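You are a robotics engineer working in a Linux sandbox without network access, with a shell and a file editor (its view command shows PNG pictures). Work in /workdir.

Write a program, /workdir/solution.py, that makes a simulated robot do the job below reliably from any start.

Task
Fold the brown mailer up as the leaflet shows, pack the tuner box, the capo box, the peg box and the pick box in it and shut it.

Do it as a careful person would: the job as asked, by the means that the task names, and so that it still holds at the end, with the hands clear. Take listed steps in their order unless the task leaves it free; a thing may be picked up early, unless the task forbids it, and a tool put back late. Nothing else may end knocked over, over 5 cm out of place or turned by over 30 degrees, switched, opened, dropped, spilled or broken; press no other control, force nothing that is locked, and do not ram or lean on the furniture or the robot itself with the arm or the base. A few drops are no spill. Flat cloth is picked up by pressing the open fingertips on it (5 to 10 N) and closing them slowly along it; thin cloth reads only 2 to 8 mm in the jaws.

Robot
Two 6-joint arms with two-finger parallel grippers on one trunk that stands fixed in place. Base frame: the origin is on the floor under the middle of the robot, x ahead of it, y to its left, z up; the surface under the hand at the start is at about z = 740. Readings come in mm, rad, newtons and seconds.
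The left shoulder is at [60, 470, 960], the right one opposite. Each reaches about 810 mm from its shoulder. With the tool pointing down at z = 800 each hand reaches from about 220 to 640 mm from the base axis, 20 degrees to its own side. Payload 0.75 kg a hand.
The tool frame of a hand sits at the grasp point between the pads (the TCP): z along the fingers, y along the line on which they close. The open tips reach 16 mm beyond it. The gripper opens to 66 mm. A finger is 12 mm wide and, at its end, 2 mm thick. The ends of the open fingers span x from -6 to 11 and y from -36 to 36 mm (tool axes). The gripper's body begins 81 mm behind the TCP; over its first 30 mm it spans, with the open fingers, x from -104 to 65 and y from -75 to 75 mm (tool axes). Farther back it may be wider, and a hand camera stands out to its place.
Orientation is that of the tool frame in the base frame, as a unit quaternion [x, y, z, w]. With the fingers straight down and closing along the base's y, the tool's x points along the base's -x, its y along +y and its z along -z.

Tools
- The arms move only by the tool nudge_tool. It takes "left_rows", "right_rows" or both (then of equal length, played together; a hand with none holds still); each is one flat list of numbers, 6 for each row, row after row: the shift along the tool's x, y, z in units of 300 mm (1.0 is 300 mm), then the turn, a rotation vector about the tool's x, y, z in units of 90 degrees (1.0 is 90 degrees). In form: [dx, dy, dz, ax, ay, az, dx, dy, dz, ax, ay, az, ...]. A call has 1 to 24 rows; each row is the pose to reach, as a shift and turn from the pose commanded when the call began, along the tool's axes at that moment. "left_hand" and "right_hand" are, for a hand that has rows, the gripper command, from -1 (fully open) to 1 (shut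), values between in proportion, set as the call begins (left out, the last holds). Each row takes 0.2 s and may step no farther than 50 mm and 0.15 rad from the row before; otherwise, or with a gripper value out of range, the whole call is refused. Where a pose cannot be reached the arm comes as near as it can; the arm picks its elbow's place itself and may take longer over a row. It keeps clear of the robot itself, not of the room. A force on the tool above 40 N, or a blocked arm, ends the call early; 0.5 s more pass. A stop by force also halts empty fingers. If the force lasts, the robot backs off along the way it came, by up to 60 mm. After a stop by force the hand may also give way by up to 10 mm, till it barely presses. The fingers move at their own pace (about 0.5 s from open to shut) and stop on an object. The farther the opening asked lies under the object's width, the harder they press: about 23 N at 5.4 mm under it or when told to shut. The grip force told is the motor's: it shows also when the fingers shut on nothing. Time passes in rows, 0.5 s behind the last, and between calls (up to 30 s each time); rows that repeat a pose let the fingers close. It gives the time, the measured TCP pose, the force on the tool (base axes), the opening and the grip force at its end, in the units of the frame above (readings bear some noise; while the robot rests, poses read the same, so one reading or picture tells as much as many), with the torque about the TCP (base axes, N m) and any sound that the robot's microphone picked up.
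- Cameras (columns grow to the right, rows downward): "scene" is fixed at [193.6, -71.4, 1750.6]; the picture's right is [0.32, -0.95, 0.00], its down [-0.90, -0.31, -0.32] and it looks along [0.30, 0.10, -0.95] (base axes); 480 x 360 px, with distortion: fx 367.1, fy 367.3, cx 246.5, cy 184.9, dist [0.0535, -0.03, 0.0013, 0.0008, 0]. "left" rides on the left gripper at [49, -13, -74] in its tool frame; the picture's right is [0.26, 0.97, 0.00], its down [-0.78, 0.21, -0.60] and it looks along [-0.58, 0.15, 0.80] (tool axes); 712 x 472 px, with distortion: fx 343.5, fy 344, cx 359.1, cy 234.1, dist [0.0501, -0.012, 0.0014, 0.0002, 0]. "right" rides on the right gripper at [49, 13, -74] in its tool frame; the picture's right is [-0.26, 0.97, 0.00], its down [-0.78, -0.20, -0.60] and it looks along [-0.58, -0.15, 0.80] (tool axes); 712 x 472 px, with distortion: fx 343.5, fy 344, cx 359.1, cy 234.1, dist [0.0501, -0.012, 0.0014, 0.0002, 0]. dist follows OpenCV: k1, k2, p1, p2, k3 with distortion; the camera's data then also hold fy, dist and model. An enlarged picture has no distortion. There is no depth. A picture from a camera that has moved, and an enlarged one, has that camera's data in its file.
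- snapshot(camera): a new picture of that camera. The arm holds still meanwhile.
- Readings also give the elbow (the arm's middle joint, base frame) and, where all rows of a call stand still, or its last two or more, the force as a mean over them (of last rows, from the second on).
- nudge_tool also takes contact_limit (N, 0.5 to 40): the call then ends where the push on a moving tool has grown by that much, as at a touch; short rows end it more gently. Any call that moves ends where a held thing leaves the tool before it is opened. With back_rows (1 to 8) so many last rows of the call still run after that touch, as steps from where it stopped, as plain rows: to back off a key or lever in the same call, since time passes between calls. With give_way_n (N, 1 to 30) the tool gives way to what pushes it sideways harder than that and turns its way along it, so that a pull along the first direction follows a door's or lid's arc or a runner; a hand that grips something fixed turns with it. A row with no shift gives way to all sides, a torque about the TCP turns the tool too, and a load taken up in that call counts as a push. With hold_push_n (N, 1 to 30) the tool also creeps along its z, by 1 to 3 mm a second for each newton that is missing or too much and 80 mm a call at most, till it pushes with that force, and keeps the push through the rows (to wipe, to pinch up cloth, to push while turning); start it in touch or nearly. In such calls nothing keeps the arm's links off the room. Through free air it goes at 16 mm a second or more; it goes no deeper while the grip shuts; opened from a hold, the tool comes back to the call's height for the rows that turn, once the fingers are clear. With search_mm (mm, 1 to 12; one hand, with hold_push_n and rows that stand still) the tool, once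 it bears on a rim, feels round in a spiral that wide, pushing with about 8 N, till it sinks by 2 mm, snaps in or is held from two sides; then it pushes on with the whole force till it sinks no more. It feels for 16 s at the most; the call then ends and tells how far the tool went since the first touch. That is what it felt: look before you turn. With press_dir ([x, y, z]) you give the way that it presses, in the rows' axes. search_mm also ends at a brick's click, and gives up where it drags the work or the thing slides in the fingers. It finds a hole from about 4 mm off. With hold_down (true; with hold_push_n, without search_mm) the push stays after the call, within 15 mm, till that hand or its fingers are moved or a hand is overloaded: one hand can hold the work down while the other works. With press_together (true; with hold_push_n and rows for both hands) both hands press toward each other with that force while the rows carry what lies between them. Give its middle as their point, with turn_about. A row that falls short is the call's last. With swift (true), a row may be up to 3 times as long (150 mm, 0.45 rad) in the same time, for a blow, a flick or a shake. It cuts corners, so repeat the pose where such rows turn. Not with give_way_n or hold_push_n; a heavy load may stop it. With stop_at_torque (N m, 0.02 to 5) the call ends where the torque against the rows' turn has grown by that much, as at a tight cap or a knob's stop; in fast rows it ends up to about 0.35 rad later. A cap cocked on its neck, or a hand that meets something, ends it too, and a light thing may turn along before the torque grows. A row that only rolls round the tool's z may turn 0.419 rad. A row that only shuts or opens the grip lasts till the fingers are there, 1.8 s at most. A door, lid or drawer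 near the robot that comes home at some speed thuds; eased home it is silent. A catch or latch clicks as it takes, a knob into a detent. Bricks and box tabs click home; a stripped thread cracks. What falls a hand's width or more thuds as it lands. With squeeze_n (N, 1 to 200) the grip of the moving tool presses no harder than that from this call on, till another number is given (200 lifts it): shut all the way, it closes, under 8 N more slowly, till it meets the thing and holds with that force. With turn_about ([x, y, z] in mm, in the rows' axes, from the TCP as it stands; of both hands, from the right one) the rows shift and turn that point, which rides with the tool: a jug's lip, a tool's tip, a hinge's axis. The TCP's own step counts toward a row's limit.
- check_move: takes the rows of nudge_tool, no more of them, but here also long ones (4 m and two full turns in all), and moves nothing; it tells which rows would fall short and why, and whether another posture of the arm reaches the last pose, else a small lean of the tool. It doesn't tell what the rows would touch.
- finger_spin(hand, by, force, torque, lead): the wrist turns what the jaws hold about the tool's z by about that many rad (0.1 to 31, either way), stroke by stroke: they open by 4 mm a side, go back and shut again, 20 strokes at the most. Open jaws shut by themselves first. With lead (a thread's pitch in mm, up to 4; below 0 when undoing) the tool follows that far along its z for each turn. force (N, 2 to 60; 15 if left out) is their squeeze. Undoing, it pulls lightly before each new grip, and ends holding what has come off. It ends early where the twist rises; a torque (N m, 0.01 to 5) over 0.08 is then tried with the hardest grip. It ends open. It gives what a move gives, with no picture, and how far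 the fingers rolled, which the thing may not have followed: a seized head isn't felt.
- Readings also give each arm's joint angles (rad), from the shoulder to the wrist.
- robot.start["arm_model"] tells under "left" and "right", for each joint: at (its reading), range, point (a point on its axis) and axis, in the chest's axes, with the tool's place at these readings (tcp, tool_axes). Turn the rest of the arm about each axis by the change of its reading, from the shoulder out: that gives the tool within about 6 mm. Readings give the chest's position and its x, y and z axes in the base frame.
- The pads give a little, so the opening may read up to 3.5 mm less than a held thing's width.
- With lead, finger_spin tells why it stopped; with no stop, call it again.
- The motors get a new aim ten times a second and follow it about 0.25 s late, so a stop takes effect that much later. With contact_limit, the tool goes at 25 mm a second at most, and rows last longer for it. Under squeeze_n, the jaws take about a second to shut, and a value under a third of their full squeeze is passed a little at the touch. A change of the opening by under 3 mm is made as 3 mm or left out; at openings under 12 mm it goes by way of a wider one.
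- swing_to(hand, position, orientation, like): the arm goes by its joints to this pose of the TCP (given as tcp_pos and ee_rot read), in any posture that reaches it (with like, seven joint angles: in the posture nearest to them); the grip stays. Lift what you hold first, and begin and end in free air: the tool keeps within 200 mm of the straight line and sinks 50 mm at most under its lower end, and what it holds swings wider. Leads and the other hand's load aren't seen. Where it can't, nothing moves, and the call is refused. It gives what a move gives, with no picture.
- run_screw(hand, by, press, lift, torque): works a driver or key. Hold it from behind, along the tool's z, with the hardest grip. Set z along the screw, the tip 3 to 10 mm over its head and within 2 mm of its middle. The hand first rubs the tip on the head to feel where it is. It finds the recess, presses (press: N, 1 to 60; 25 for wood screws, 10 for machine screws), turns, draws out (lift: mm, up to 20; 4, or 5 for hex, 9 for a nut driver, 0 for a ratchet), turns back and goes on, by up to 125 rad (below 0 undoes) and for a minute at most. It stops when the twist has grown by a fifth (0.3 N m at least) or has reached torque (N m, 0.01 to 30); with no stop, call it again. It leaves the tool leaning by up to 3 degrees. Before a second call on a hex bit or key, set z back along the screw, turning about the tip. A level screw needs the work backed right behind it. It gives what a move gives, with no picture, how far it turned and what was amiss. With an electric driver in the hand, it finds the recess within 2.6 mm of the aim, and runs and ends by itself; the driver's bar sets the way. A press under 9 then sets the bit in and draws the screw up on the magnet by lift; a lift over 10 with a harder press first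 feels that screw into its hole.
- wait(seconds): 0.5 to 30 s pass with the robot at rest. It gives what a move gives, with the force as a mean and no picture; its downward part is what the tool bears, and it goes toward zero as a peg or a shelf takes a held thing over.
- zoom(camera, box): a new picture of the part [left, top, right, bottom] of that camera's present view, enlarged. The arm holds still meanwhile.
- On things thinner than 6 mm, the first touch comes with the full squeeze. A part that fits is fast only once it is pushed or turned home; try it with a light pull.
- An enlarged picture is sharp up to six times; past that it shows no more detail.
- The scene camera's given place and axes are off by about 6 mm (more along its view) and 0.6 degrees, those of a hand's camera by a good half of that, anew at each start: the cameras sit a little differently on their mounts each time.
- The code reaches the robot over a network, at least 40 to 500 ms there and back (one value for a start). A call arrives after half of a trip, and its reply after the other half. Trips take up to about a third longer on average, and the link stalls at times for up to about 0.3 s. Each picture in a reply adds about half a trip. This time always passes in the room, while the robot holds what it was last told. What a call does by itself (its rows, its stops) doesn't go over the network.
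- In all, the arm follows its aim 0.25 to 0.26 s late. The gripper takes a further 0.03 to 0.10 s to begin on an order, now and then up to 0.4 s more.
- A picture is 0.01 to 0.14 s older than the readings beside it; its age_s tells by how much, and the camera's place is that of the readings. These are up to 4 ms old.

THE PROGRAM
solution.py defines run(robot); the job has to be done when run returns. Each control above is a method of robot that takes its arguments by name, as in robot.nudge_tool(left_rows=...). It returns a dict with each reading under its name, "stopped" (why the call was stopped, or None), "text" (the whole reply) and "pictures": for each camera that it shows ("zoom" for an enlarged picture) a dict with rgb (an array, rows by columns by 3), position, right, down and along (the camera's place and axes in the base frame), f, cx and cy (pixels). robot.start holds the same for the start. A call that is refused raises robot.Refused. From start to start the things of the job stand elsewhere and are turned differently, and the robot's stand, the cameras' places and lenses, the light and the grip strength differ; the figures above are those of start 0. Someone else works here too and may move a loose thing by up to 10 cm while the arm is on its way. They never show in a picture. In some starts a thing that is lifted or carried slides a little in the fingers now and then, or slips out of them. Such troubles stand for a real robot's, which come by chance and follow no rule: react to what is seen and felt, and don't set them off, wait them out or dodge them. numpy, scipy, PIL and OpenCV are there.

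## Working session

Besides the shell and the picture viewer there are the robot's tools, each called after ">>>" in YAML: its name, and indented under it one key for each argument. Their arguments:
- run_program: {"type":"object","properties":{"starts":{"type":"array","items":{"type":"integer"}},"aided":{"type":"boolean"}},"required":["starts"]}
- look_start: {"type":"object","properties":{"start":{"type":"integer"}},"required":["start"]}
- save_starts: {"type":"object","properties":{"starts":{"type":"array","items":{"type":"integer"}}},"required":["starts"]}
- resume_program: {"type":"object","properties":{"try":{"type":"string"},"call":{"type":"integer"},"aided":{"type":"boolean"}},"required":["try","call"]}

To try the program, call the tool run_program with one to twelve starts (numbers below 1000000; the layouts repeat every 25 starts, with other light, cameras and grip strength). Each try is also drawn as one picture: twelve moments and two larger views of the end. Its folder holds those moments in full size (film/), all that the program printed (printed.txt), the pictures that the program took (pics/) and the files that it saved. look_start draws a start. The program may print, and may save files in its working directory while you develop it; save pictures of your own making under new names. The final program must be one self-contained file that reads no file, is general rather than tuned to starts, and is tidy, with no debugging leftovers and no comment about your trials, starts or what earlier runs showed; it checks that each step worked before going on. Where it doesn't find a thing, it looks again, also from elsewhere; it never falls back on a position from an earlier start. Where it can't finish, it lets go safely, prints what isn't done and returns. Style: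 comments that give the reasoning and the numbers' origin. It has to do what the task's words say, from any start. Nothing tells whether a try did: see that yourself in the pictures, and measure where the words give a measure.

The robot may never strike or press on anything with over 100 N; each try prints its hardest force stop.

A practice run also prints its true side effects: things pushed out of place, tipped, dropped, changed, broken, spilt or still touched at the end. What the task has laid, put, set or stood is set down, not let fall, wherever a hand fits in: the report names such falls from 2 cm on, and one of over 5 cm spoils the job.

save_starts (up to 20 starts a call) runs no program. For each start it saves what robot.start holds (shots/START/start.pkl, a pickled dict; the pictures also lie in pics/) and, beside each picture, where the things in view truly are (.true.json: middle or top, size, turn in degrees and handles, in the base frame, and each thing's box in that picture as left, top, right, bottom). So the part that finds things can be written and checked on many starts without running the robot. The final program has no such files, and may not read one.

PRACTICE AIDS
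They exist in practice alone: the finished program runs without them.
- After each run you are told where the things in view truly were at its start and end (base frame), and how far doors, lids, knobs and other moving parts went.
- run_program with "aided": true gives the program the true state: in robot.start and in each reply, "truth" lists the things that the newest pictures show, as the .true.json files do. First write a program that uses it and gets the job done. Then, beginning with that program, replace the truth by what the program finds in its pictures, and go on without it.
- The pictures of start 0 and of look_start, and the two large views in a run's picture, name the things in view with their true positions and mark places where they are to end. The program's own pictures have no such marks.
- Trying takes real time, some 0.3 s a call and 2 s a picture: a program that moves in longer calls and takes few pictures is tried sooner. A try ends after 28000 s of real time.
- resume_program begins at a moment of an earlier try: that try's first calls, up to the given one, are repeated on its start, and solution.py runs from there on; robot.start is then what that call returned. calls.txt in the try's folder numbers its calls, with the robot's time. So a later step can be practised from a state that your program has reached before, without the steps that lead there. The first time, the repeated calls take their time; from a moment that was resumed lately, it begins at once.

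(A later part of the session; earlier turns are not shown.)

>>> run_program:
  starts: [0,1,3,14]
  aided: true

```text
start 0: the program ran to its end; ended at 823 s after 327 calls; force stops 1, the hardest at 40 N; side effects: starter box right side is still touched; starter box left side is still touched; starter box left inner is still touched; starter box right back ear is still touched; picture: runs/070_start0/film.png
truly, at the start (base frame, mm): brown mailer middle [350.0, 24.0, 741.0], turned -76.0 degrees; tuner box middle [464.0, 289.0, 750.0], turned -63.0 degrees; brown mailer inside top [354.0, 25.0, 743.0], turned -76.0 degrees; capo box middle [688.0, 256.0, 749.0], turned -87.0 degrees; peg box middle [553.0, -230.0, 750.0], turned -60.0 degrees; pick box middle [440.0, -233.0, 749.0], turned -106.0 degrees; brown mailer right front ear middle [298.0, -107.0, 741.0], turned to -0.0 degrees (shut 90.0, open 0.0); brown mailer right wall top middle [388.0, -125.0, 741.0], turned to 0.0 degrees (shut 90.0, open 0.0); brown mailer right outer wall middle [380.0, -94.0, 741.0], turned to -0.0 degrees (shut 90.0, open 0.0); brown mailer right inner wall middle [396.0, -155.0, 741.0], turned to 0.0 degrees (shut 90.0, open 0.0); brown mailer left outer wall middle [320.0, 142.0, 741.0], turned to -0.0 degrees (shut 90.0, open 0.0); brown mailer left wall top middle [312.0, 173.0, 741.0], turned to 0.0 degrees (shut 90.0, open 0.0); brown mailer right back ear middle [458.0, -66.0, 741.0], turned to 0.0 degrees (shut 90.0, open 0.0); brown mailer left inner wall middle [304.0, 203.0, 741.0], turned to 0.0 degrees (shut 90.0, open 0.0); brown mailer front wall middle [269.0, 3.0, 741.0], turned to 0.0 degrees (shut 90.0, open 0.0); brown mailer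 left back ear middle [402.0, 155.0, 741.0], turned to 0.0 degrees (shut 90.0, open 0.0)
truly, at the end (base frame, mm): brown mailer middle [390.0, -44.0, 741.0], turned -92.0 degrees; tuner box middle [395.0, 410.0, 750.0], turned -89.0 degrees; brown mailer inside top [394.0, -44.0, 743.0], turned -92.0 degrees; capo box middle [496.0, 412.0, 749.0], turned -89.0 degrees; peg box middle [503.0, -402.0, 750.0], turned -89.0 degrees; pick box middle [404.0, -403.0, 749.0], turned -90.0 degrees; brown mailer left inner wall middle [393.0, 40.0, 774.0], turned to 111.8 degrees (shut 90.0, open 0.0); brown mailer right outer wall middle [384.0, -166.0, 741.0], turned to 0.0 degrees (shut 90.0, open 0.0); brown mailer left wall top middle [394.0, 47.0, 800.0], turned to 61.1 degrees (shut 90.0, open 0.0); brown mailer right back ear middle [432.0, -116.0, 770.0], turned to 143.2 degrees (shut 90.0, open 0.0); brown mailer right front ear middle [350.0, -131.0, 772.0], turned to 91.2 degrees (shut 90.0, open 0.0); brown mailer right wall top middle [383.0, -197.0, 742.0], turned to 1.3 degrees (shut 90.0, open 0.0); brown mailer right inner wall middle [382.0, -229.0, 743.0], turned to 1.4 degrees (shut 90.0, open 0.0); brown mailer front wall middle [330.0, -41.0, 769.0], turned to 81.6 degrees (shut 90.0, open 0.0); brown mailer right lid wing middle [457.0, -149.0, 852.0], turned to 0.2 degrees (shut 90.0, open 0.0); brown mailer back wall middle [449.0, -46.0, 770.0], turned to 81.7 degrees (shut 90.0, open 0.0)
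truly, parts that move: brown mailer right front ear turns from 90 (shut) to 0 (open) degrees: -0 at the start, -4.4 to 155.7 on the way, 91.2 at the end; brown mailer right wall top turns from 90 (shut) to 0 (open) degrees: 0 at the start, 0 to 5.4 on the way, 1.3 at the end; brown mailer right outer wall turns from 90 (shut) to 0 (open) degrees: -0 at the start, -9.1 to 1 on the way, 0 at the end; brown mailer right inner wall turns from 90 (shut) to 0 (open) degrees: 0 at the start, -0.1 to 3 on the way, 1.4 at the end; brown mailer left outer wall turns from 90 (shut) to 0 (open) degrees: -0 at the start, -0.1 to 91.1 on the way, 89.6 at the end; brown mailer left wall top turns from 90 (shut) to 0 (open) degrees: 0 at the start, -0.9 to 69.1 on the way, 61.1 at the end; brown mailer right back ear turns from 90 (shut) to 0 (open) degrees: 0 at the start, -26.2 to 149.4 on the way, 143.2 at the end; brown mailer left inner wall turns from 90 (shut) to 0 (open) degrees: 0 at the start, -0.1 to 120.3 on the way, 111.8 at the end
.1 bEL=89 bER=143 fEL=89 fER=91 inL=112 inR=1 outL=90 topL=61 topR=1 @390,-44,-2
Traceback (most recent call last):
  File "/workdir/w/dv.py", line 128, in drive
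    t=g.robot.t; getattr(g,name)(); mark(g,name); log.append(f'{name}@{g.robot.n}')
                 ~~~~~~~~~~~~~~~^^
  File "/workdir/w/src/j_job.py", line 64, in make_right
    self.make_side(RIGHT)
    ~~~~~~~~~~~~~~^^^^^^^
  File "/workdir/w/src/j_job.py", line 51, in make_side
    self.crease_inner_wall(side)
    ~~~~~~~~~~~~~~~~~~~~~~^^^^^^
  File "/workdir/w/src/g_sides.py", line 107, in crease_inner_wall
    raise Trouble('the inner wall slipped from the fingers')
a_geom.Trouble: the inner wall slipped from the fingers



............................................................................................................................................................................................................................................................................................................................................................................................................................................................................................................................................................................................................................................................................................................................................................................................................................................................................................................................................................................................................................................................................................................................................................................................................................................................................................................................................................................................................................................................................................................................................................
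get_ready@45 clear_table@93 place_blank@109 fold_front@152 make_back@184 place_for_sides@190 make_ears@230 make_left@317 FAILED make_right: the inner wall slipped from the fingers
back=82 bEL=89 bER=143 flap=0 front=82 fEL=89 fER=91 inL=112 inR=1 lid=-0 outL=90 outR=0 topL=61 topR=1 wingL=1 wingR=0

start 1: the program ran to its end; ended at 581 s after 218 calls; force stops 0; side effects: starter box is still touched; starter box left inner is still touched; picture: runs/070_start1/film.png
truly, at the start (base frame, mm): brown mailer middle [323.0, -29.0, 741.0], turned -101.0 degrees; tuner box middle [378.0, 284.0, 750.0], turned -118.0 degrees; brown mailer inside top [327.0, -30.0, 743.0], turned -101.0 degrees; capo box middle [513.0, 248.0, 749.0], turned -106.0 degrees; peg box middle [564.0, -276.0, 750.0], turned -86.0 degrees; pick box middle [352.0, -281.0, 749.0], turned -80.0 degrees; brown mailer left inner wall middle [360.0, 152.0, 741.0], turned to 0.0 degrees (shut 90.0, open 0.0); brown mailer left wall top middle [354.0, 122.0, 741.0], turned to 0.0 degrees (shut 90.0, open 0.0); brown mailer left outer wall middle [347.0, 90.0, 741.0], turned to -0.0 degrees (shut 90.0, open 0.0); brown mailer left back ear middle [427.0, 66.0, 741.0], turned to 0.0 degrees (shut 90.0, open 0.0); brown mailer left front ear middle [265.0, 99.0, 741.0], turned to -0.0 degrees (shut 90.0, open 0.0); brown mailer left lid wing middle [508.0, 38.0, 741.0], turned to 0.0 degrees (shut 90.0, open 0.0); brown mailer right outer wall middle [299.0, -149.0, 741.0], turned to -0.0 degrees (shut 90.0, open 0.0); brown mailer right wall top middle [292.0, -180.0, 741.0], turned to 0.0 degrees (shut 90.0, open 0.0); brown mailer right inner wall middle [286.0, -211.0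, 741.0], turned to 0.0 degrees (shut 90.0, open 0.0); brown mailer right back ear middle [381.0, -158.0, 741.0], turned to 0.0 degrees (shut 90.0, open 0.0)
truly, at the end (base frame, mm): brown mailer middle [404.0, 2.0, 741.0], turned -90.0 degrees; tuner box middle [405.0, 404.0, 750.0], turned -90.0 degrees; brown mailer inside top [408.0, 2.0, 743.0], turned -90.0 degrees; capo box middle [505.0, 403.0, 749.0], turned -90.0 degrees; peg box middle [502.0, -410.0, 750.0], turned -90.0 degrees; pick box middle [401.0, -409.0, 749.0], turned -90.0 degrees; brown mailer left inner wall middle [404.0, 187.0, 741.0], turned to 0.8 degrees (shut 90.0, open 0.0); brown mailer left wall top middle [404.0, 156.0, 741.0], turned to -0.7 degrees (shut 90.0, open 0.0); brown mailer left outer wall middle [404.0, 124.0, 741.0], turned to -0.0 degrees (shut 90.0, open 0.0); brown mailer front wall middle [338.0, 2.0, 768.0], turned to 68.6 degrees (shut 90.0, open 0.0); brown mailer right front ear middle [361.0, -87.0, 776.0], turned to 92.2 degrees (shut 90.0, open 0.0); brown mailer right back ear middle [449.0, -90.0, 776.0], turned to 86.9 degrees (shut 90.0, open 0.0); brown mailer back wall middle [472.0, 2.0, 768.0], turned to 65.2 degrees (shut 90.0, open 0.0); brown mailer left front ear middle [361.0, 90.0, 776.0], turned to 94.5 degrees (shut 90.0, open 0.0); brown mailer right outer wall middle [404.0, -120.0, 742.0], turned to 0.1 degrees (shut 90.0, open 0.0); brown mailer left back ear middle [449.0, 91.0, 776.0], turned to 90.7 degrees (shut 90.0, open 0.0)
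truly, parts that move: brown mailer left inner wall turns from 90 (shut) to 0 (open) degrees: 0 at the start, 0 to 0.8 on the way, 0.8 at the end; brown mailer left wall top turns from 90 (shut) to 0 (open) degrees: 0 at the start, -0.7 to 0.5 on the way, -0.7 at the end; brown mailer left outer wall turns from 90 (shut) to 0 (open) degrees: -0 at the start, -0 to 1.8 on the way, -0 at the end; brown mailer left back ear turns from 90 (shut) to 0 (open) degrees: 0 at the start, -9.5 to 153.9 on the way, 90.7 at the end; brown mailer left front ear turns from 90 (shut) to 0 (open) degrees: -0 at the start, -4.4 to 161.4 on the way, 94.5 at the end; brown mailer left lid wing turns from 90 (shut) to 0 (open) degrees: 0 at the start, 0 to 0.3 on the way, 0.3 at the end; brown mailer right outer wall turns from 90 (shut) to 0 (open) degrees: -0 at the start, -0.1 to 1 on the way, 0.1 at the end; brown mailer right wall top turns from 90 (shut) to 0 (open) degrees: 0 at the start, 0 to 0.4 on the way, 0.3 at the end
lag [0.7 5.3 3.8] F [ 3.  3. 14.] w 40.2 sq 0.0 back=65 bEL=91 bER=87 front=69 fEL=94 fER=92 @404,2,0
Traceback (most recent call last):
  File "/workdir/w/dv.py", line 128, in drive
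    t=g.robot.t; getattr(g,name)(); mark(g,name); log.append(f'{name}@{g.robot.n}')
                 ~~~~~~~~~~~~~~~^^
  File "/workdir/w/src/j_job.py", line 61, in make_left
    self.make_side(LEFT)
    ~~~~~~~~~~~~~~^^^^^^
  File "/workdir/w/src/j_job.py", line 51, in make_side
    self.crease_inner_wall(side)
    ~~~~~~~~~~~~~~~~~~~~~~^^^^^^
  File "/workdir/w/src/g_sides.py", line 107, in crease_inner_wall
    raise Trouble('the inner wall slipped from the fingers')
a_geom.Trouble: the inner wall slipped from the fingers



............................................................................................................................................................................................................................................................................................................................................................................................................................................................................................................................................................................................................................................................................................................................................................................................................................................................................................................................................................................................................................................................................................................................................................................................................................................................................................................................................................................................................................................................................................................................................................
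get_ready@45 clear_table@85 place_blank@94 fold_front@130 make_back@162 place_for_sides@168 make_ears@208 FAILED make_left: the inner wall slipped from the fingers
back=65 bEL=91 bER=87 flap=0 front=69 fEL=94 fER=92 inL=1 inR=-0 lid=0 outL=-0 outR=0 topL=-1 topR=0 wingL=0 wingR=-1

start 3: the program ran to its end; ended at 710 s after 263 calls; force stops 0; side effects: starter box left side is still touched; starter box left inner is still touched; picture: runs/070_start3/film.png
truly, at the start (base frame, mm): brown mailer middle [337.0, -20.0, 741.0], turned -103.0 degrees; tuner box middle [488.0, 322.0, 750.0], turned -114.0 degrees; brown mailer inside top [341.0, -21.0, 743.0], turned -103.0 degrees; capo box middle [504.0, 158.0, 749.0], turned -70.0 degrees; peg box middle [606.0, -334.0, 750.0], turned -95.0 degrees; pick box middle [427.0, -270.0, 749.0], turned -104.0 degrees; brown mailer left outer wall middle [364.0, 99.0, 741.0], turned to -0.0 degrees (shut 90.0, open 0.0); brown mailer left wall top middle [371.0, 130.0, 741.0], turned to 0.0 degrees (shut 90.0, open 0.0); brown mailer left front ear middle [282.0, 110.0, 741.0], turned to -0.0 degrees (shut 90.0, open 0.0); brown mailer left inner wall middle [378.0, 161.0, 741.0], turned to 0.0 degrees (shut 90.0, open 0.0); brown mailer left back ear middle [443.0, 73.0, 741.0], turned to 0.0 degrees (shut 90.0, open 0.0); brown mailer right inner wall middle [297.0, -201.0, 741.0], turned to 0.0 degrees (shut 90.0, open 0.0); brown mailer right wall top middle [304.0, -170.0, 741.0], turned to 0.0 degrees (shut 90.0, open 0.0); brown mailer front wall middle [256.0, -2.0, 741.0], turned to 0.0 degrees (shut 90.0, open 0.0); brown mailer right back ear middle [393.0, -150.0, 741.0], turned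 to 0.0 degrees (shut 90.0, open 0.0); brown mailer right outer wall middle [311.0, -139.0, 741.0], turned to -0.0 degrees (shut 90.0, open 0.0)
truly, at the end (base frame, mm): brown mailer middle [398.0, 13.0, 741.0], turned -93.0 degrees; tuner box middle [398.0, 403.0, 750.0], turned -91.0 degrees; brown mailer inside top [402.0, 13.0, 743.0], turned -93.0 degrees; capo box middle [499.0, 403.0, 749.0], turned -90.0 degrees; peg box middle [496.0, -411.0, 750.0], turned -90.0 degrees; pick box middle [394.0, -411.0, 749.0], turned -91.0 degrees; brown mailer left inner wall middle [402.0, 85.0, 783.0], turned to 107.1 degrees (shut 90.0, open 0.0); brown mailer left wall top middle [403.0, 105.0, 802.0], turned to 32.5 degrees (shut 90.0, open 0.0); brown mailer left outer wall middle [403.0, 107.0, 770.0], turned to 89.1 degrees (shut 90.0, open 0.0); brown mailer left front ear middle [362.0, 106.0, 775.0], turned to 89.1 degrees (shut 90.0, open 0.0); brown mailer left back ear middle [438.0, 101.0, 771.0], turned to 90.4 degrees (shut 90.0, open 0.0); brown mailer front wall middle [334.0, 17.0, 768.0], turned to 70.6 degrees (shut 90.0, open 0.0); brown mailer left lid wing middle [472.0, 112.0, 853.0], turned to 1.3 degrees (shut 90.0, open 0.0); brown mailer back wall middle [457.0, 10.0, 770.0], turned to 83.0 degrees (shut 90.0, open 0.0); brown mailer lid middle [467.0, 10.0, 852.0], turned to 0.8 degrees (shut 90.0, open 0.0); brown mailer right front ear middle [352.0, -76.0, 775.0], turned to 85.7 degrees (shut 90.0, open 0.0)
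truly, parts that move: brown mailer left outer wall turns from 90 (shut) to 0 (open) degrees: -0 at the start, -0.1 to 91.8 on the way, 89.1 at the end; brown mailer left wall top turns from 90 (shut) to 0 (open) degrees: 0 at the start, -3 to 56.7 on the way, 32.5 at the end; brown mailer left front ear turns from 90 (shut) to 0 (open) degrees: -0 at the start, -0 to 161 on the way, 89.1 at the end; brown mailer left inner wall turns from 90 (shut) to 0 (open) degrees: 0 at the start, 0 to 107.1 on the way, 107.1 at the end; brown mailer left back ear turns from 90 (shut) to 0 (open) degrees: 0 at the start, -9.1 to 153.5 on the way, 90.4 at the end; brown mailer right inner wall turns from 90 (shut) to 0 (open) degrees: 0 at the start, -0.1 to 0 on the way, -0.1 at the end; brown mailer right wall top turns from 90 (shut) to 0 (open) degrees: 0 at the start, 0 to 0.5 on the way, 0.4 at the end; brown mailer front wall turns from 90 (shut) to 0 (open) degrees: 0 at the start, 0 to 130.3 on the way, 70.6 at the end
bER=87 front=69 fEL=90 fER=86 inL=92 outL=89 topL=39 @398,13,-3
263 pinch l tip [ 0.4 62.4 35.7] lag [ -3.4   2.5 -10.2] F [-5.  3. 10.] w 31.2 sq 14.2 back=83 bEL=90 front=71 fEL=89 fER=86 inL=107 outL=89 topL=33 wingL=1 @398,13,-3
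Traceback (most recent call last):
  File "/workdir/w/dv.py", line 128, in drive
    t=g.robot.t; getattr(g,name)(); mark(g,name); log.append(f'{name}@{g.robot.n}')
                 ~~~~~~~~~~~~~~~^^
  File "/workdir/w/src/j_job.py", line 61, in make_left
    self.make_side(LEFT)
    ~~~~~~~~~~~~~~^^^^^^
  File "/workdir/w/src/j_job.py", line 55, in make_side
    self.roll_side(side)
    ~~~~~~~~~~~~~~^^^^^^
  File "/workdir/w/src/g_sides.py", line 178, in roll_side
    raise Trouble('jam')
a_geom.Trouble: jam



............................................................................................................................................................................................................................................................................................................................................................................................................................................................................................................................................................................................................................................................................................................................................................................................................................................................................................................................................................................................................................................................................................................................................................................................................................................................................................................................................................................................................................................................................................................................................................
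get_ready@45 clear_table@85 place_blank@94 fold_front@133 make_back@165 place_for_sides@171 make_ears@211 FAILED make_left: jam
back=83 bEL=90 bER=87 flap=0 front=71 fEL=89 fER=86 inL=107 inR=-0 lid=1 outL=89 outR=1 topL=33 topR=0 wingL=1 wingR=0

start 14: the program ran to its end; ended at 814 s after 304 calls; force stops 0; side effects: starter box is still touched; starter box left side is still touched; starter box left inner is still touched; starter box right front ear is still touched; picture: runs/070_start14/film.png
truly, at the start (base frame, mm): brown mailer middle [344.0, -31.0, 741.0], turned -115.0 degrees; tuner box middle [367.0, 279.0, 750.0], turned -103.0 degrees; brown mailer inside top [348.0, -33.0, 743.0], turned -115.0 degrees; capo box middle [537.0, 275.0, 749.0], turned -112.0 degrees; peg box middle [642.0, -301.0, 750.0], turned -107.0 degrees; pick box middle [497.0, -356.0, 749.0], turned -111.0 degrees; brown mailer left front ear middle [319.0, 107.0, 741.0], turned to -0.0 degrees (shut 90.0, open 0.0); brown mailer left wall top middle [411.0, 108.0, 741.0], turned to 0.0 degrees (shut 90.0, open 0.0); brown mailer left outer wall middle [397.0, 79.0, 741.0], turned to -0.0 degrees (shut 90.0, open 0.0); brown mailer left inner wall middle [424.0, 136.0, 741.0], turned to 0.0 degrees (shut 90.0, open 0.0); brown mailer right back ear middle [370.0, -170.0, 741.0], turned to 0.0 degrees (shut 90.0, open 0.0); brown mailer right lid wing middle [451.0, -196.0, 741.0], turned to 0.0 degrees (shut 90.0, open 0.0); brown mailer front wall middle [269.0, 5.0, 741.0], turned to 0.0 degrees (shut 90.0, open 0.0); brown mailer right outer wall middle [292.0, -141.0, 741.0], turned to -0.0 degrees (shut 90.0, open 0.0); brown mailer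 right wall top middle [278.0, -170.0, 741.0], turned to 0.0 degrees (shut 90.0, open 0.0); brown mailer right inner wall middle [265.0, -198.0, 741.0], turned to 0.0 degrees (shut 90.0, open 0.0)
truly, at the end (base frame, mm): brown mailer middle [403.0, -54.0, 741.0], turned -91.0 degrees; tuner box middle [405.0, 406.0, 750.0], turned -90.0 degrees; brown mailer inside top [407.0, -54.0, 743.0], turned -91.0 degrees; capo box middle [505.0, 406.0, 749.0], turned -90.0 degrees; peg box middle [406.0, -407.0, 750.0], turned -90.0 degrees; pick box middle [497.0, -356.0, 749.0], turned -111.0 degrees; brown mailer left outer wall middle [405.0, 40.0, 770.0], turned to 89.3 degrees (shut 90.0, open 0.0); brown mailer left front ear middle [370.0, 37.0, 772.0], turned to 89.4 degrees (shut 90.0, open 0.0); brown mailer left wall top middle [405.0, 37.0, 800.0], turned to 68.7 degrees (shut 90.0, open 0.0); brown mailer right outer wall middle [400.0, -176.0, 741.0], turned to 0.0 degrees (shut 90.0, open 0.0); brown mailer right back ear middle [436.0, -148.0, 772.0], turned to 81.9 degrees (shut 90.0, open 0.0); brown mailer right wall top middle [400.0, -208.0, 742.0], turned to 1.3 degrees (shut 90.0, open 0.0); brown mailer right front ear middle [357.0, -123.0, 770.0], turned to 143.1 degrees (shut 90.0, open 0.0); brown mailer right inner wall middle [399.0, -239.0, 743.0], turned to 1.4 degrees (shut 90.0, open 0.0); brown mailer front wall middle [344.0, -53.0, 769.0], turned to 82.2 degrees (shut 90.0, open 0.0); brown mailer right lid wing middle [472.0, -158.0, 852.0], turned to 0.2 degrees (shut 90.0, open 0.0)
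truly, parts that move: brown mailer left front ear turns from 90 (shut) to 0 (open) degrees: -0 at the start, -1.2 to 159.8 on the way, 89.4 at the end; brown mailer left wall top turns from 90 (shut) to 0 (open) degrees: 0 at the start, -0.9 to 74.1 on the way, 68.7 at the end; brown mailer left outer wall turns from 90 (shut) to 0 (open) degrees: -0 at the start, -0.1 to 91 on the way, 89.3 at the end; brown mailer left inner wall turns from 90 (shut) to 0 (open) degrees: 0 at the start, -0.1 to 115.9 on the way, 103.9 at the end; brown mailer right back ear turns from 90 (shut) to 0 (open) degrees: 0 at the start, -23.3 to 150.3 on the way, 81.9 at the end; brown mailer right lid wing turns from 90 (shut) to 0 (open) degrees: 0 at the start, -5.1 to 3.3 on the way, 0.2 at the end; brown mailer front wall turns from 90 (shut) to 0 (open) degrees: 0 at the start, 0 to 134.8 on the way, 82.2 at the end; brown mailer right outer wall turns from 90 (shut) to 0 (open) degrees: -0 at the start, -0 to 1.4 on the way, 0 at the end
0.0 back=82 bEL=89 bER=82 fEL=89 inL=104 inR=1 outL=89 topL=69 wingL=1 @403,-54,-1
Traceback (most recent call last):
  File "/workdir/w/dv.py", line 128, in drive
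    t=g.robot.t; getattr(g,name)(); mark(g,name); log.append(f'{name}@{g.robot.n}')
                 ~~~~~~~~~~~~~~~^^
  File "/workdir/w/src/j_job.py", line 64, in make_right
    self.make_side(RIGHT)
    ~~~~~~~~~~~~~~^^^^^^^
  File "/workdir/w/src/j_job.py", line 51, in make_side
    self.crease_inner_wall(side)
    ~~~~~~~~~~~~~~~~~~~~~~^^^^^^
  File "/workdir/w/src/g_sides.py", line 107, in crease_inner_wall
    raise Trouble('the inner wall slipped from the fingers')
a_geom.Trouble: the inner wall slipped from the fingers



............................................................................................................................................................................................................................................................................................................................................................................................................................................................................................................................................................................................................................................................................................................................................................................................................................................................................................................................................................................................................................................................................................................................................................................................................................................................................................................................................................................................................................................................................................................................................................
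get_ready@47 clear_table@82 place_blank@93 fold_front@130 make_back@162 place_for_sides@170 make_ears@210 make_left@294 FAILED make_right: the inner wall slipped from the fingers
back=82 bEL=89 bER=82 flap=0 front=82 fEL=89 fER=90 inL=104 inR=1 lid=-1 outL=89 outR=1 topL=69 topR=0 wingL=1 wingR=0
```

```bash
cd /workdir; mkdir -p w/bak; cp -r w/src w/bak/070; cut -c1-190 runs/070_start0/printed.txt | awk '/mark make_ears/{f=1} f' | head -90
```

```text
== mark make_ears call 230
## make_ears 148s fEL=94 fER=91 @398,8,1
236 down l tip [ -3.3 185.5   3.5] lag [ 0.3 -0.9 -1.3] F [ 0. -1.  8.] w 64.2 sq 0.7 back=66 bEL=90 bER=88 front=65 fEL=94 fER=91 @398,8,1
237 at edge l tip [ -2.9 182.    3. ] lag [-0.1 -4.4 -0.5] F [-4.  8.  4.] w 57.8 sq 1.9 back=66 bEL=90 bER=88 front=65 fEL=94 fER=91 @398,8,1
238 pressed l tip [ -3.5 182.7   2.5] lag [ 0.5 -1.1 -0.8] F [-0.  6. 15.] w 56.9 sq 0.1 back=66 bEL=90 bER=88 front=65 fEL=94 fER=91 @398,8,1
239 pinched l tip [ -2.8 185.1   2.3] lag [-0.2 -3.4 -0.6] F [-0.  5. 21.] w 51.9 sq 7.2 back=66 bEL=90 bER=88 front=65 fEL=94 fER=91 @398,8,1
240 up l tip [ -2.6 181.2  15.7] lag [-0.4 -5.3  0. ] F [-7. 17. 26.] w 51.3 sq 6.3 back=66 bEL=90 bER=88 front=65 fEL=94 fER=91 inL=30 @398,8,1
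241 level l tip [ -2.3 186.7   2.3] lag [-0.7 -3.5 -0.7] F [ 2.  1. 20.] w 59.8 sq 0.1 back=66 bEL=90 bER=88 front=65 fEL=94 fER=91 inL=9 @398,8,1
242 pinched l tip [ -2.4 186.7   2.3] lag [-0.6 -3.6 -0.7] F [ 1.  0. 19.] w 58.0 sq 6.6 back=66 bEL=90 bER=88 front=65 fEL=94 fER=91 inL=9 @398,8,1
243 up l tip [ -2.8 180.5  15.3] lag [-0.2 -1.9  1.8] F [-1. 10. 20.] w 52.4 sq 7.0 back=66 bEL=90 bER=88 front=65 fEL=94 fER=91 inL=33 @398,8,1
244 level l tip [ -3.2 187.1   2.4] lag [ 0.2 -3.9 -0.7] F [-3.  3. 18.] w 60.3 sq 0.2 back=66 bEL=90 bER=88 front=65 fEL=94 fER=91 inL=11 @398,8,1
247 behind wall l tip [128.  107.3  89.6] lag [-0.3  0.7 -2. ] F [ 4. -1.  1.] w 0.0 sq 0.1 back=66 bEL=90 bER=88 front=65 fEL=94 fER=91 @398,8,1
248 stood l tip [ 47.4 109.2 106.6] lag [ 5.4 -1.2  2.9] F [-1.  3. -1.] w 0.0 sq 0.0 back=92 bEL=90 bER=88 front=65 fEL=94 fER=91 lid=6 wingL=10 @398,8,1
250 behind wall l tip [-94.3  76.   27.9] lag [-0.3  0.  -0. ] F [-1.  1.  1.] w 0.0 sq 0.0 back=88 bER=88 front=65 fEL=94 fER=91 lid=2 @398,8,1
251 stood l tip [-54.6  76.9  41.1] lag [-1.8 -0.9  0.5] F [-5.  1.  1.] w 0.0 sq 0.0 back=87 bEL=90 bER=88 front=92 fEL=94 fER=91 @402,5,-3
254 planted l tip [ -4.2 219.7   1. ] lag [ 1.2 -1.4  0.5] F [-3.  2.  6.] w 25.1 sq 0.0 back=87 bER=88 front=79 fEL=94 fER=91 inL=11 @402,5,-3
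255 dragged r tip [-12.7  -9.2   2.9] lag [1.7 0.2 0.1] F [-3. -3. 10.] w 0.0 sq 17.0 back=85 bER=88 front=79 fEL=94 fER=91 inL=11 @400,23,-4
256 under l tip [ -2.3 194.7  24.8] lag [-0.7  1.8 -0.1] F [ 2. -1. -3.] w 26.1 sq 0.1 back=85 bEL=90 bER=88 front=79 fEL=94 fER=91 inL=17 outL=7 topL=4 @400,23,-4
257 gripped l tip [ -3.  184.5  35.8] lag [ 0.   2.5 -0.9] F [ 1. -1. -0.] w 2.2 sq 23.2 back=85 bEL=90 bER=88 front=79 fEL=94 fER=91 inL=25 outL=8 topL=8 @400,23,-3
258 raised l tip [ -5.4 176.6  57.6] lag [ 2.4  7.6 -1.2] F [ 2. -4. -6.] w 2.1 sq 22.6 back=85 bEL=90 bER=88 front=79 fEL=94 fER=91 inL=15 outL=27 topL=4 @400,24,-3
259 raised l tip [ -8.2 155.7  80.7] lag [5.2 7.  1. ] F [-2. -1. -6.] w 2.1 sq 22.7 back=85 bER=88 front=79 fEL=94 fER=91 inL=15 outL=45 topL=4 wingL=1 @399,24,-3
260 raised l tip [-10.6 128.6  97.3] lag [7.6 7.6 1.2] F [-2. -0. -5.] w 2.1 sq 22.7 back=85 bER=88 front=79 fEL=94 fER=91 inL=14 outL=63 topL=3 wingL=1 @399,25,-2
261 raised l tip [-11.2 110.9 103.5] lag [8.2 6.  1.4] F [-4.  3. -6.] w 2.1 sq 23.0 back=85 bER=88 front=79 fEL=94 fER=91 inL=14 outL=73 outR=1 topL=3 wingL=1 @399,25,-2 z743 tilt1
265 let go l tip [ -2.7 199.9 116.6] lag [-0.3 -0.8  1.3] F [ 3. -1. -2.] w 30.0 sq 0.2 back=85 bER=88 front=79 fEL=94 fER=91 inL=11 @399,25,-2
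268 behind l tip [ -4.8 211.2  44.8] lag [ 1.8 -1.2  0.2] F [-2. -1. -0.] w 58.0 sq 0.1 back=85 bER=88 front=79 fEL=94 fER=91 inL=11 @399,25,-2
269 roll l tip [ -3.1 144.4  87.2] lag [-0.5  5.5 -2.4] F [-1.  2. -1.] w 57.9 sq 0.1 back=85 bER=88 front=79 fEL=94 fER=91 inL=16 outL=58 topL=4 wingL=1 @399,25,-2
270 roll l tip [ -5.1 128.6  99.4] lag [ 2.1  5.6 -0.7] F [ 2. -1. -0.] w 57.9 sq 0.1 back=85 bER=88 front=79 fEL=94 fER=91 inL=18 outL=64 topL=4 wingL=1 @399,25,-2
271 roll l tip [ -4.9  98.5 106.7] lag [ 1.9  3.9 -0.4] F [-1.  2. -2.] w 57.9 sq 0.1 back=85 bER=88 front=79 fEL=94 fER=91 inL=18 outL=79 topL=5 wingL=1 @399,24,-2
272 roll l tip [ -6.4  73.9 102.8] lag [3.4 1.8 1.5] F [-3.  4. -1.] w 57.9 sq 0.0 back=85 bEL=90 bER=88 front=79 fEL=94 fER=91 inL=21 outL=90 topL=8 wingL=1 @399,24,-2
273 roll l tip [-6.2 60.5 94.2] lag [3.2 0.7 2.5] F [-3.  4.  1.] w 57.9 sq 0.1 back=85 bEL=99 bER=88 front=79 fEL=94 fER=91 inL=32 outL=91 topL=16 wingL=1 @399,24,-2
274 roll l tip [-5.7 51.2 84.7] lag [2.7 1.8 2.1] F [ 4. -3.  1.] w 57.9 sq 0.1 back=84 bEL=99 bER=88 front=79 fEL=94 fER=91 inL=35 outL=91 topL=28 wingL=1 @399,24,-2
275 roll l tip [-5.  47.7 71.8] lag [ 2.  -0.4  1.8] F [-3.  3.  1.] w 58.3 sq 0.6 back=84 bEL=90 bER=88 front=79 fEL=94 fER=91 inL=40 outL=90 topL=41 wingL=1 @399,24,-2
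276 pinch l tip [-5.  48.9 58.7] lag [ 2.  -1.2  3.2] F [-1.  1.  1.] w 51.6 sq 0.6 back=84 bEL=90 bER=88 front=79 fEL=94 fER=91 inL=42 outL=88 topL=59 @399,24,-2
277 pinch l tip [-3.8 53.5 46.7] lag [ 0.8 -3.3  2.7] F [-2.  1.  1.] w 45.8 sq 0.8 back=84 bEL=90 bER=88 front=79 fEL=95 fER=91 inL=49 outL=90 topL=69 @399,24,-2
278 pinch l tip [-2.3 60.4 35.7] lag [-0.7 -4.   2.2] F [-2.  1.  1.] w 38.1 sq 1.1 back=84 bEL=90 bER=88 front=79 fEL=90 fER=91 inL=71 outL=88 topL=66 @399,24,-2
282 pinch l tip [-1.5 71.1 24.3] lag [-1.5 -6.2  1.2] F [-2.  2.  1.] w 28.3 sq 0.9 back=84 bEL=90 front=79 fEL=89 fER=91 inL=91 outL=88 topL=63 wingL=1 @399,29,-2
283 low l tip [-0.6 77.5 10. ] lag [-2.4 -2.2 -1. ] F [-2.  3. -0.] w 35.4 sq 0.9 back=82 bEL=90 front=79 fEL=89 fER=91 inL=90 outL=88 topL=61 wingL=1 @401,25,0
284 low l tip [-2.2 79.4  8.2] lag [-0.8  1.4  0.8] F [ 4. -5. -2.] w 24.9 sq 2.0 back=82 bEL=90 front=80 fEL=89 fER=91 inL=103 outL=89 topL=60 wingL=1 @401,22,0
  !! call 285 STOP stopped in row 4 (left hand): the held thing left the tool; the commanded pose is now the measured one
288 low l tip [-3.2 85.5  7.3] lag [ 0.2 -0.7  1.7] F [-1. -0. -2.] w 17.2 sq 0.8 back=82 bEL=90 front=80 fEL=90 fER=91 inL=117 outL=90 topL=54 wingL=1 @400,24,1
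290 shut l tip [-3.5 88.1  7.2] lag [0.5 1.  2.8] F [ 5. -6.  0.] w 8.2 sq 23.2 back=82 bEL=90 front=81 fEL=90 fER=91 inL=120 outL=90 topL=60 wingL=1 @399,23,0 z748 tilt4
291 pressed l tip [-4.  89.4  6.3] lag [ 1.  -0.3  2.7] F [ 0.  5. 25.] w 8.5 sq 22.8 back=82 bEL=90 front=81 fEL=90 fER=91 inL=117 outL=90 topL=62 wingL=1 @399,23,0
293 opened l tip [-4.2 91.2  7. ] lag [ 1.2 -2.2  3. ] F [ 3. -3. -2.] w 18.8 sq 0.7 back=82 bEL=90 front=82 fEL=90 fER=91 inL=113 outL=90 topL=56 wingL=1 @400,31,1
295 shut l tip [-3.6 90.1  6.4] lag [ 0.6 -1.   3.6] F [ 4. -5. -1.] w 8.2 sq 22.6 back=82 bEL=90 front=82 fEL=90 fER=91 inL=119 outL=90 topL=60 wingL=1 @400,25,1 z748 tilt4
296 pressed l tip [-4.8 90.5  5.2] lag [ 1.8 -1.5  3.8] F [ 3. -0. 24.] w 8.5 sq 23.3 back=82 bEL=90 front=82 fEL=90 fER=91 inL=117 outL=90 topL=63 wingL=1 @399,25,0
298 opened l tip [-3.7 90.3  8.1] lag [ 0.7 -1.3  1.9] F [-0.  0. -2.] w 18.4 sq 1.5 back=82 bEL=90 front=82 fEL=90 fER=91 inL=114 outL=90 topL=56 wingL=1 @400,29,1
300 shut l tip [-3.8 89.3  7.5] lag [ 0.8 -0.2  2.5] F [ 1. -2.  1.] w 8.2 sq 23.1 back=82 bEL=90 front=82 fEL=90 fER=90 inL=120 outL=90 topL=60 wingL=1 @400,24,1 z748 tilt4
301 pressed l tip [-4.6 89.7  6.9] lag [ 1.6 -0.6  2.1] F [ 0.  5. 25.] w 8.7 sq 22.7 back=82 bEL=90 front=82 fEL=90 fER=90 inL=117 outL=90 topL=63 wingL=1 @399,24,0
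303 opened l tip [-3.9 90.5  7. ] lag [ 0.9 -1.5  3. ] F [ 3. -3. -3.] w 18.8 sq 1.5 back=82 bEL=90 front=82 fEL=90 fER=90 inL=113 outL=90 topL=56 wingL=1 @400,30,0
305 shut l tip [-3.1 90.2  7. ] lag [ 0.1 -1.1  3. ] F [ 2. -3.  0.] w 8.4 sq 16.1 back=82 bEL=90 front=82 fEL=90 fER=90 inL=119 outL=90 topL=60 wingL=1 @401,25,0 z747 tilt3
306 pressed l tip [-5.1 90.3  3.9] lag [ 2.1 -1.3  5.1] F [ 1.  3. 22.] w 8.8 sq 18.7 back=82 bEL=90 front=82 fEL=90 fER=90 inL=118 outL=90 topL=62 wingL=1 @400,25,0
308 opened l tip [-5.4 90.7  7.9] lag [ 2.4 -1.7  2.1] F [-4.  4. -1.] w 18.3 sq 0.8 back=82 bEL=90 front=82 fEL=90 fER=90 inL=114 outL=90 topL=56 wingL=1 @400,30,1
310 shut l tip [-3.  89.1  7.3] lag [-0.  -0.1  2.7] F [ 3. -3.  1.] w 8.4 sq 19.1 back=82 bEL=90 front=82 fEL=90 fER=90 inL=119 outL=90 topL=60 wingL=1 @401,24,0 z748 tilt4
311 pressed l tip [-5.  90.2  3.9] lag [ 2.  -1.1  5.1] F [-0.  3. 22.] w 8.7 sq 19.5 back=82 bEL=90 front=82 fEL=90 fER=90 inL=117 outL=90 topL=62 wingL=1 @400,24,0
313 opened l tip [-3.9 91.   6.3] lag [ 0.9 -1.9  3.7] F [ 3. -4. -3.] w 19.8 sq 0.5 back=82 bEL=90 front=82 fEL=89 fER=90 inL=113 outL=90 topL=55 wingL=1 @402,31,1
314 off l tip [-3.5 90.5 81.8] lag [ 0.5 -1.4  3.2] F [-1.  2. -3.] w 19.9 sq 1.1 back=82 bEL=90 front=82 fEL=90 fER=90 inL=113 outL=90 topL=55 wingL=1 @395,34,-2 z795 tilt21
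317 TRACK x=397.0 y=20.4 yaw=0.2 front=88 back=90 frontearR=89 backearR=89 frontearL=89 backearL=89 outerL=90 topL=83 innerL=97 agree 338 0.00 | TRUE back=82 bEL=90 bER=87 front=82 fEL=90 fE
== mark make_left call 317
## make_left 212s back=82 bEL=90 bER=87 front=82 fEL=90 fER=90 inL=115 outL=90 topL=54 wingL=1 @288,470,-5 z958 tilt32
323 down r tip [   0.6 -181.6    7.2] lag [-3.6 -3.  -5. ] F [4. 3. 7.] w 64.0 sq 0.9 bEL=90 bER=121 fEL=90 fER=115 inL=113 inR=3 outL=90 outR=-9 topL=62 topR=4 @390,-45,-2 z745 tilt2
324 at edge r tip [   1.3 -180.2    6.5] lag [-4.3  2.6 -4. ] F [-0. -3.  9.] w 58.0 sq 2.7 bEL=90 bER=120 fEL=90 fER=112 inL=113 inR=2 outL=90 outR=-8 topL=62 topR=5 @390,-45,-2 z744 tilt2
325 pressed r tip [   0.7 -180.1    5.2] lag [-3.7  0.3 -3.5] F [ 1. -3. 16.] w 57.1 sq 0.3 bEL=90 bER=121 fEL=90 fER=113 inL=112 inR=1 outL=90 outR=-5 topL=62 topR=4 @390,-44,-3 z743 tilt1
326 pinched r tip [   1.7 -186.7    4.5] lag [-4.7  6.9 -2.8] F [ 0. -7. 20.] w 43.6 sq 3.1 bEL=89 bER=109 fEL=89 fER=100 inL=112 inR=1 outL=90 outR=-2 topL=61 topR=3 @390,-44,-3 z742 tilt1
327 up r tip [   2.5 -180.3   11.7] lag [-5.5 10.   2. ] F [ 5. -8. 23.] w 37.8 sq 0.1 bEL=89 bER=143 fEL=89 fER=91 inL=112 inR=1 outL=90 topL=61 topR=1 @390,-44,-2
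Traceback (most recent call last):
  File "/workdir/w/dv.py", line 128, in drive
    t=g.robot.t; getattr(g,name)(); mark(g,name); log.append(f'{name}@{g.robot.n}')
                 ~~~~~~~~~~~~~~~^^
  File "/workdir/w/src/j_job.py", line 64, in make_right
    self.make_side(RIGHT)
    ~~~~~~~~~~~~~~^^^^^^^
  File "/workdir/w/src/j_job.py", line 51, in make_side
    self.crease_inner_wall(side)
    ~~~~~~~~~~~~~~~~~~~~~~^^^^^^
  File "/workdir/w/src/g_sides.py", line 107, in crease_inner_wall
    raise Trouble('the inner wall slipped from the fingers')
a_geom.Trouble: the inner wall slipped from the fingers



..............................................................................................................................................................................................
get_ready@45 clear_table@93 place_blank@109 fold_front@152 make_back@184 place_for_sides@190 make_ears@230 make_left@317 FAILED make_right: the inner wall slipped from the fingers
back=82 bEL=89 bER=143 flap=0 front=82 fEL=89 fER=91 inL=112 inR=1 lid=-0 outL=90 outR=0 topL=61 topR=1 wingL=1 wingR=0
```

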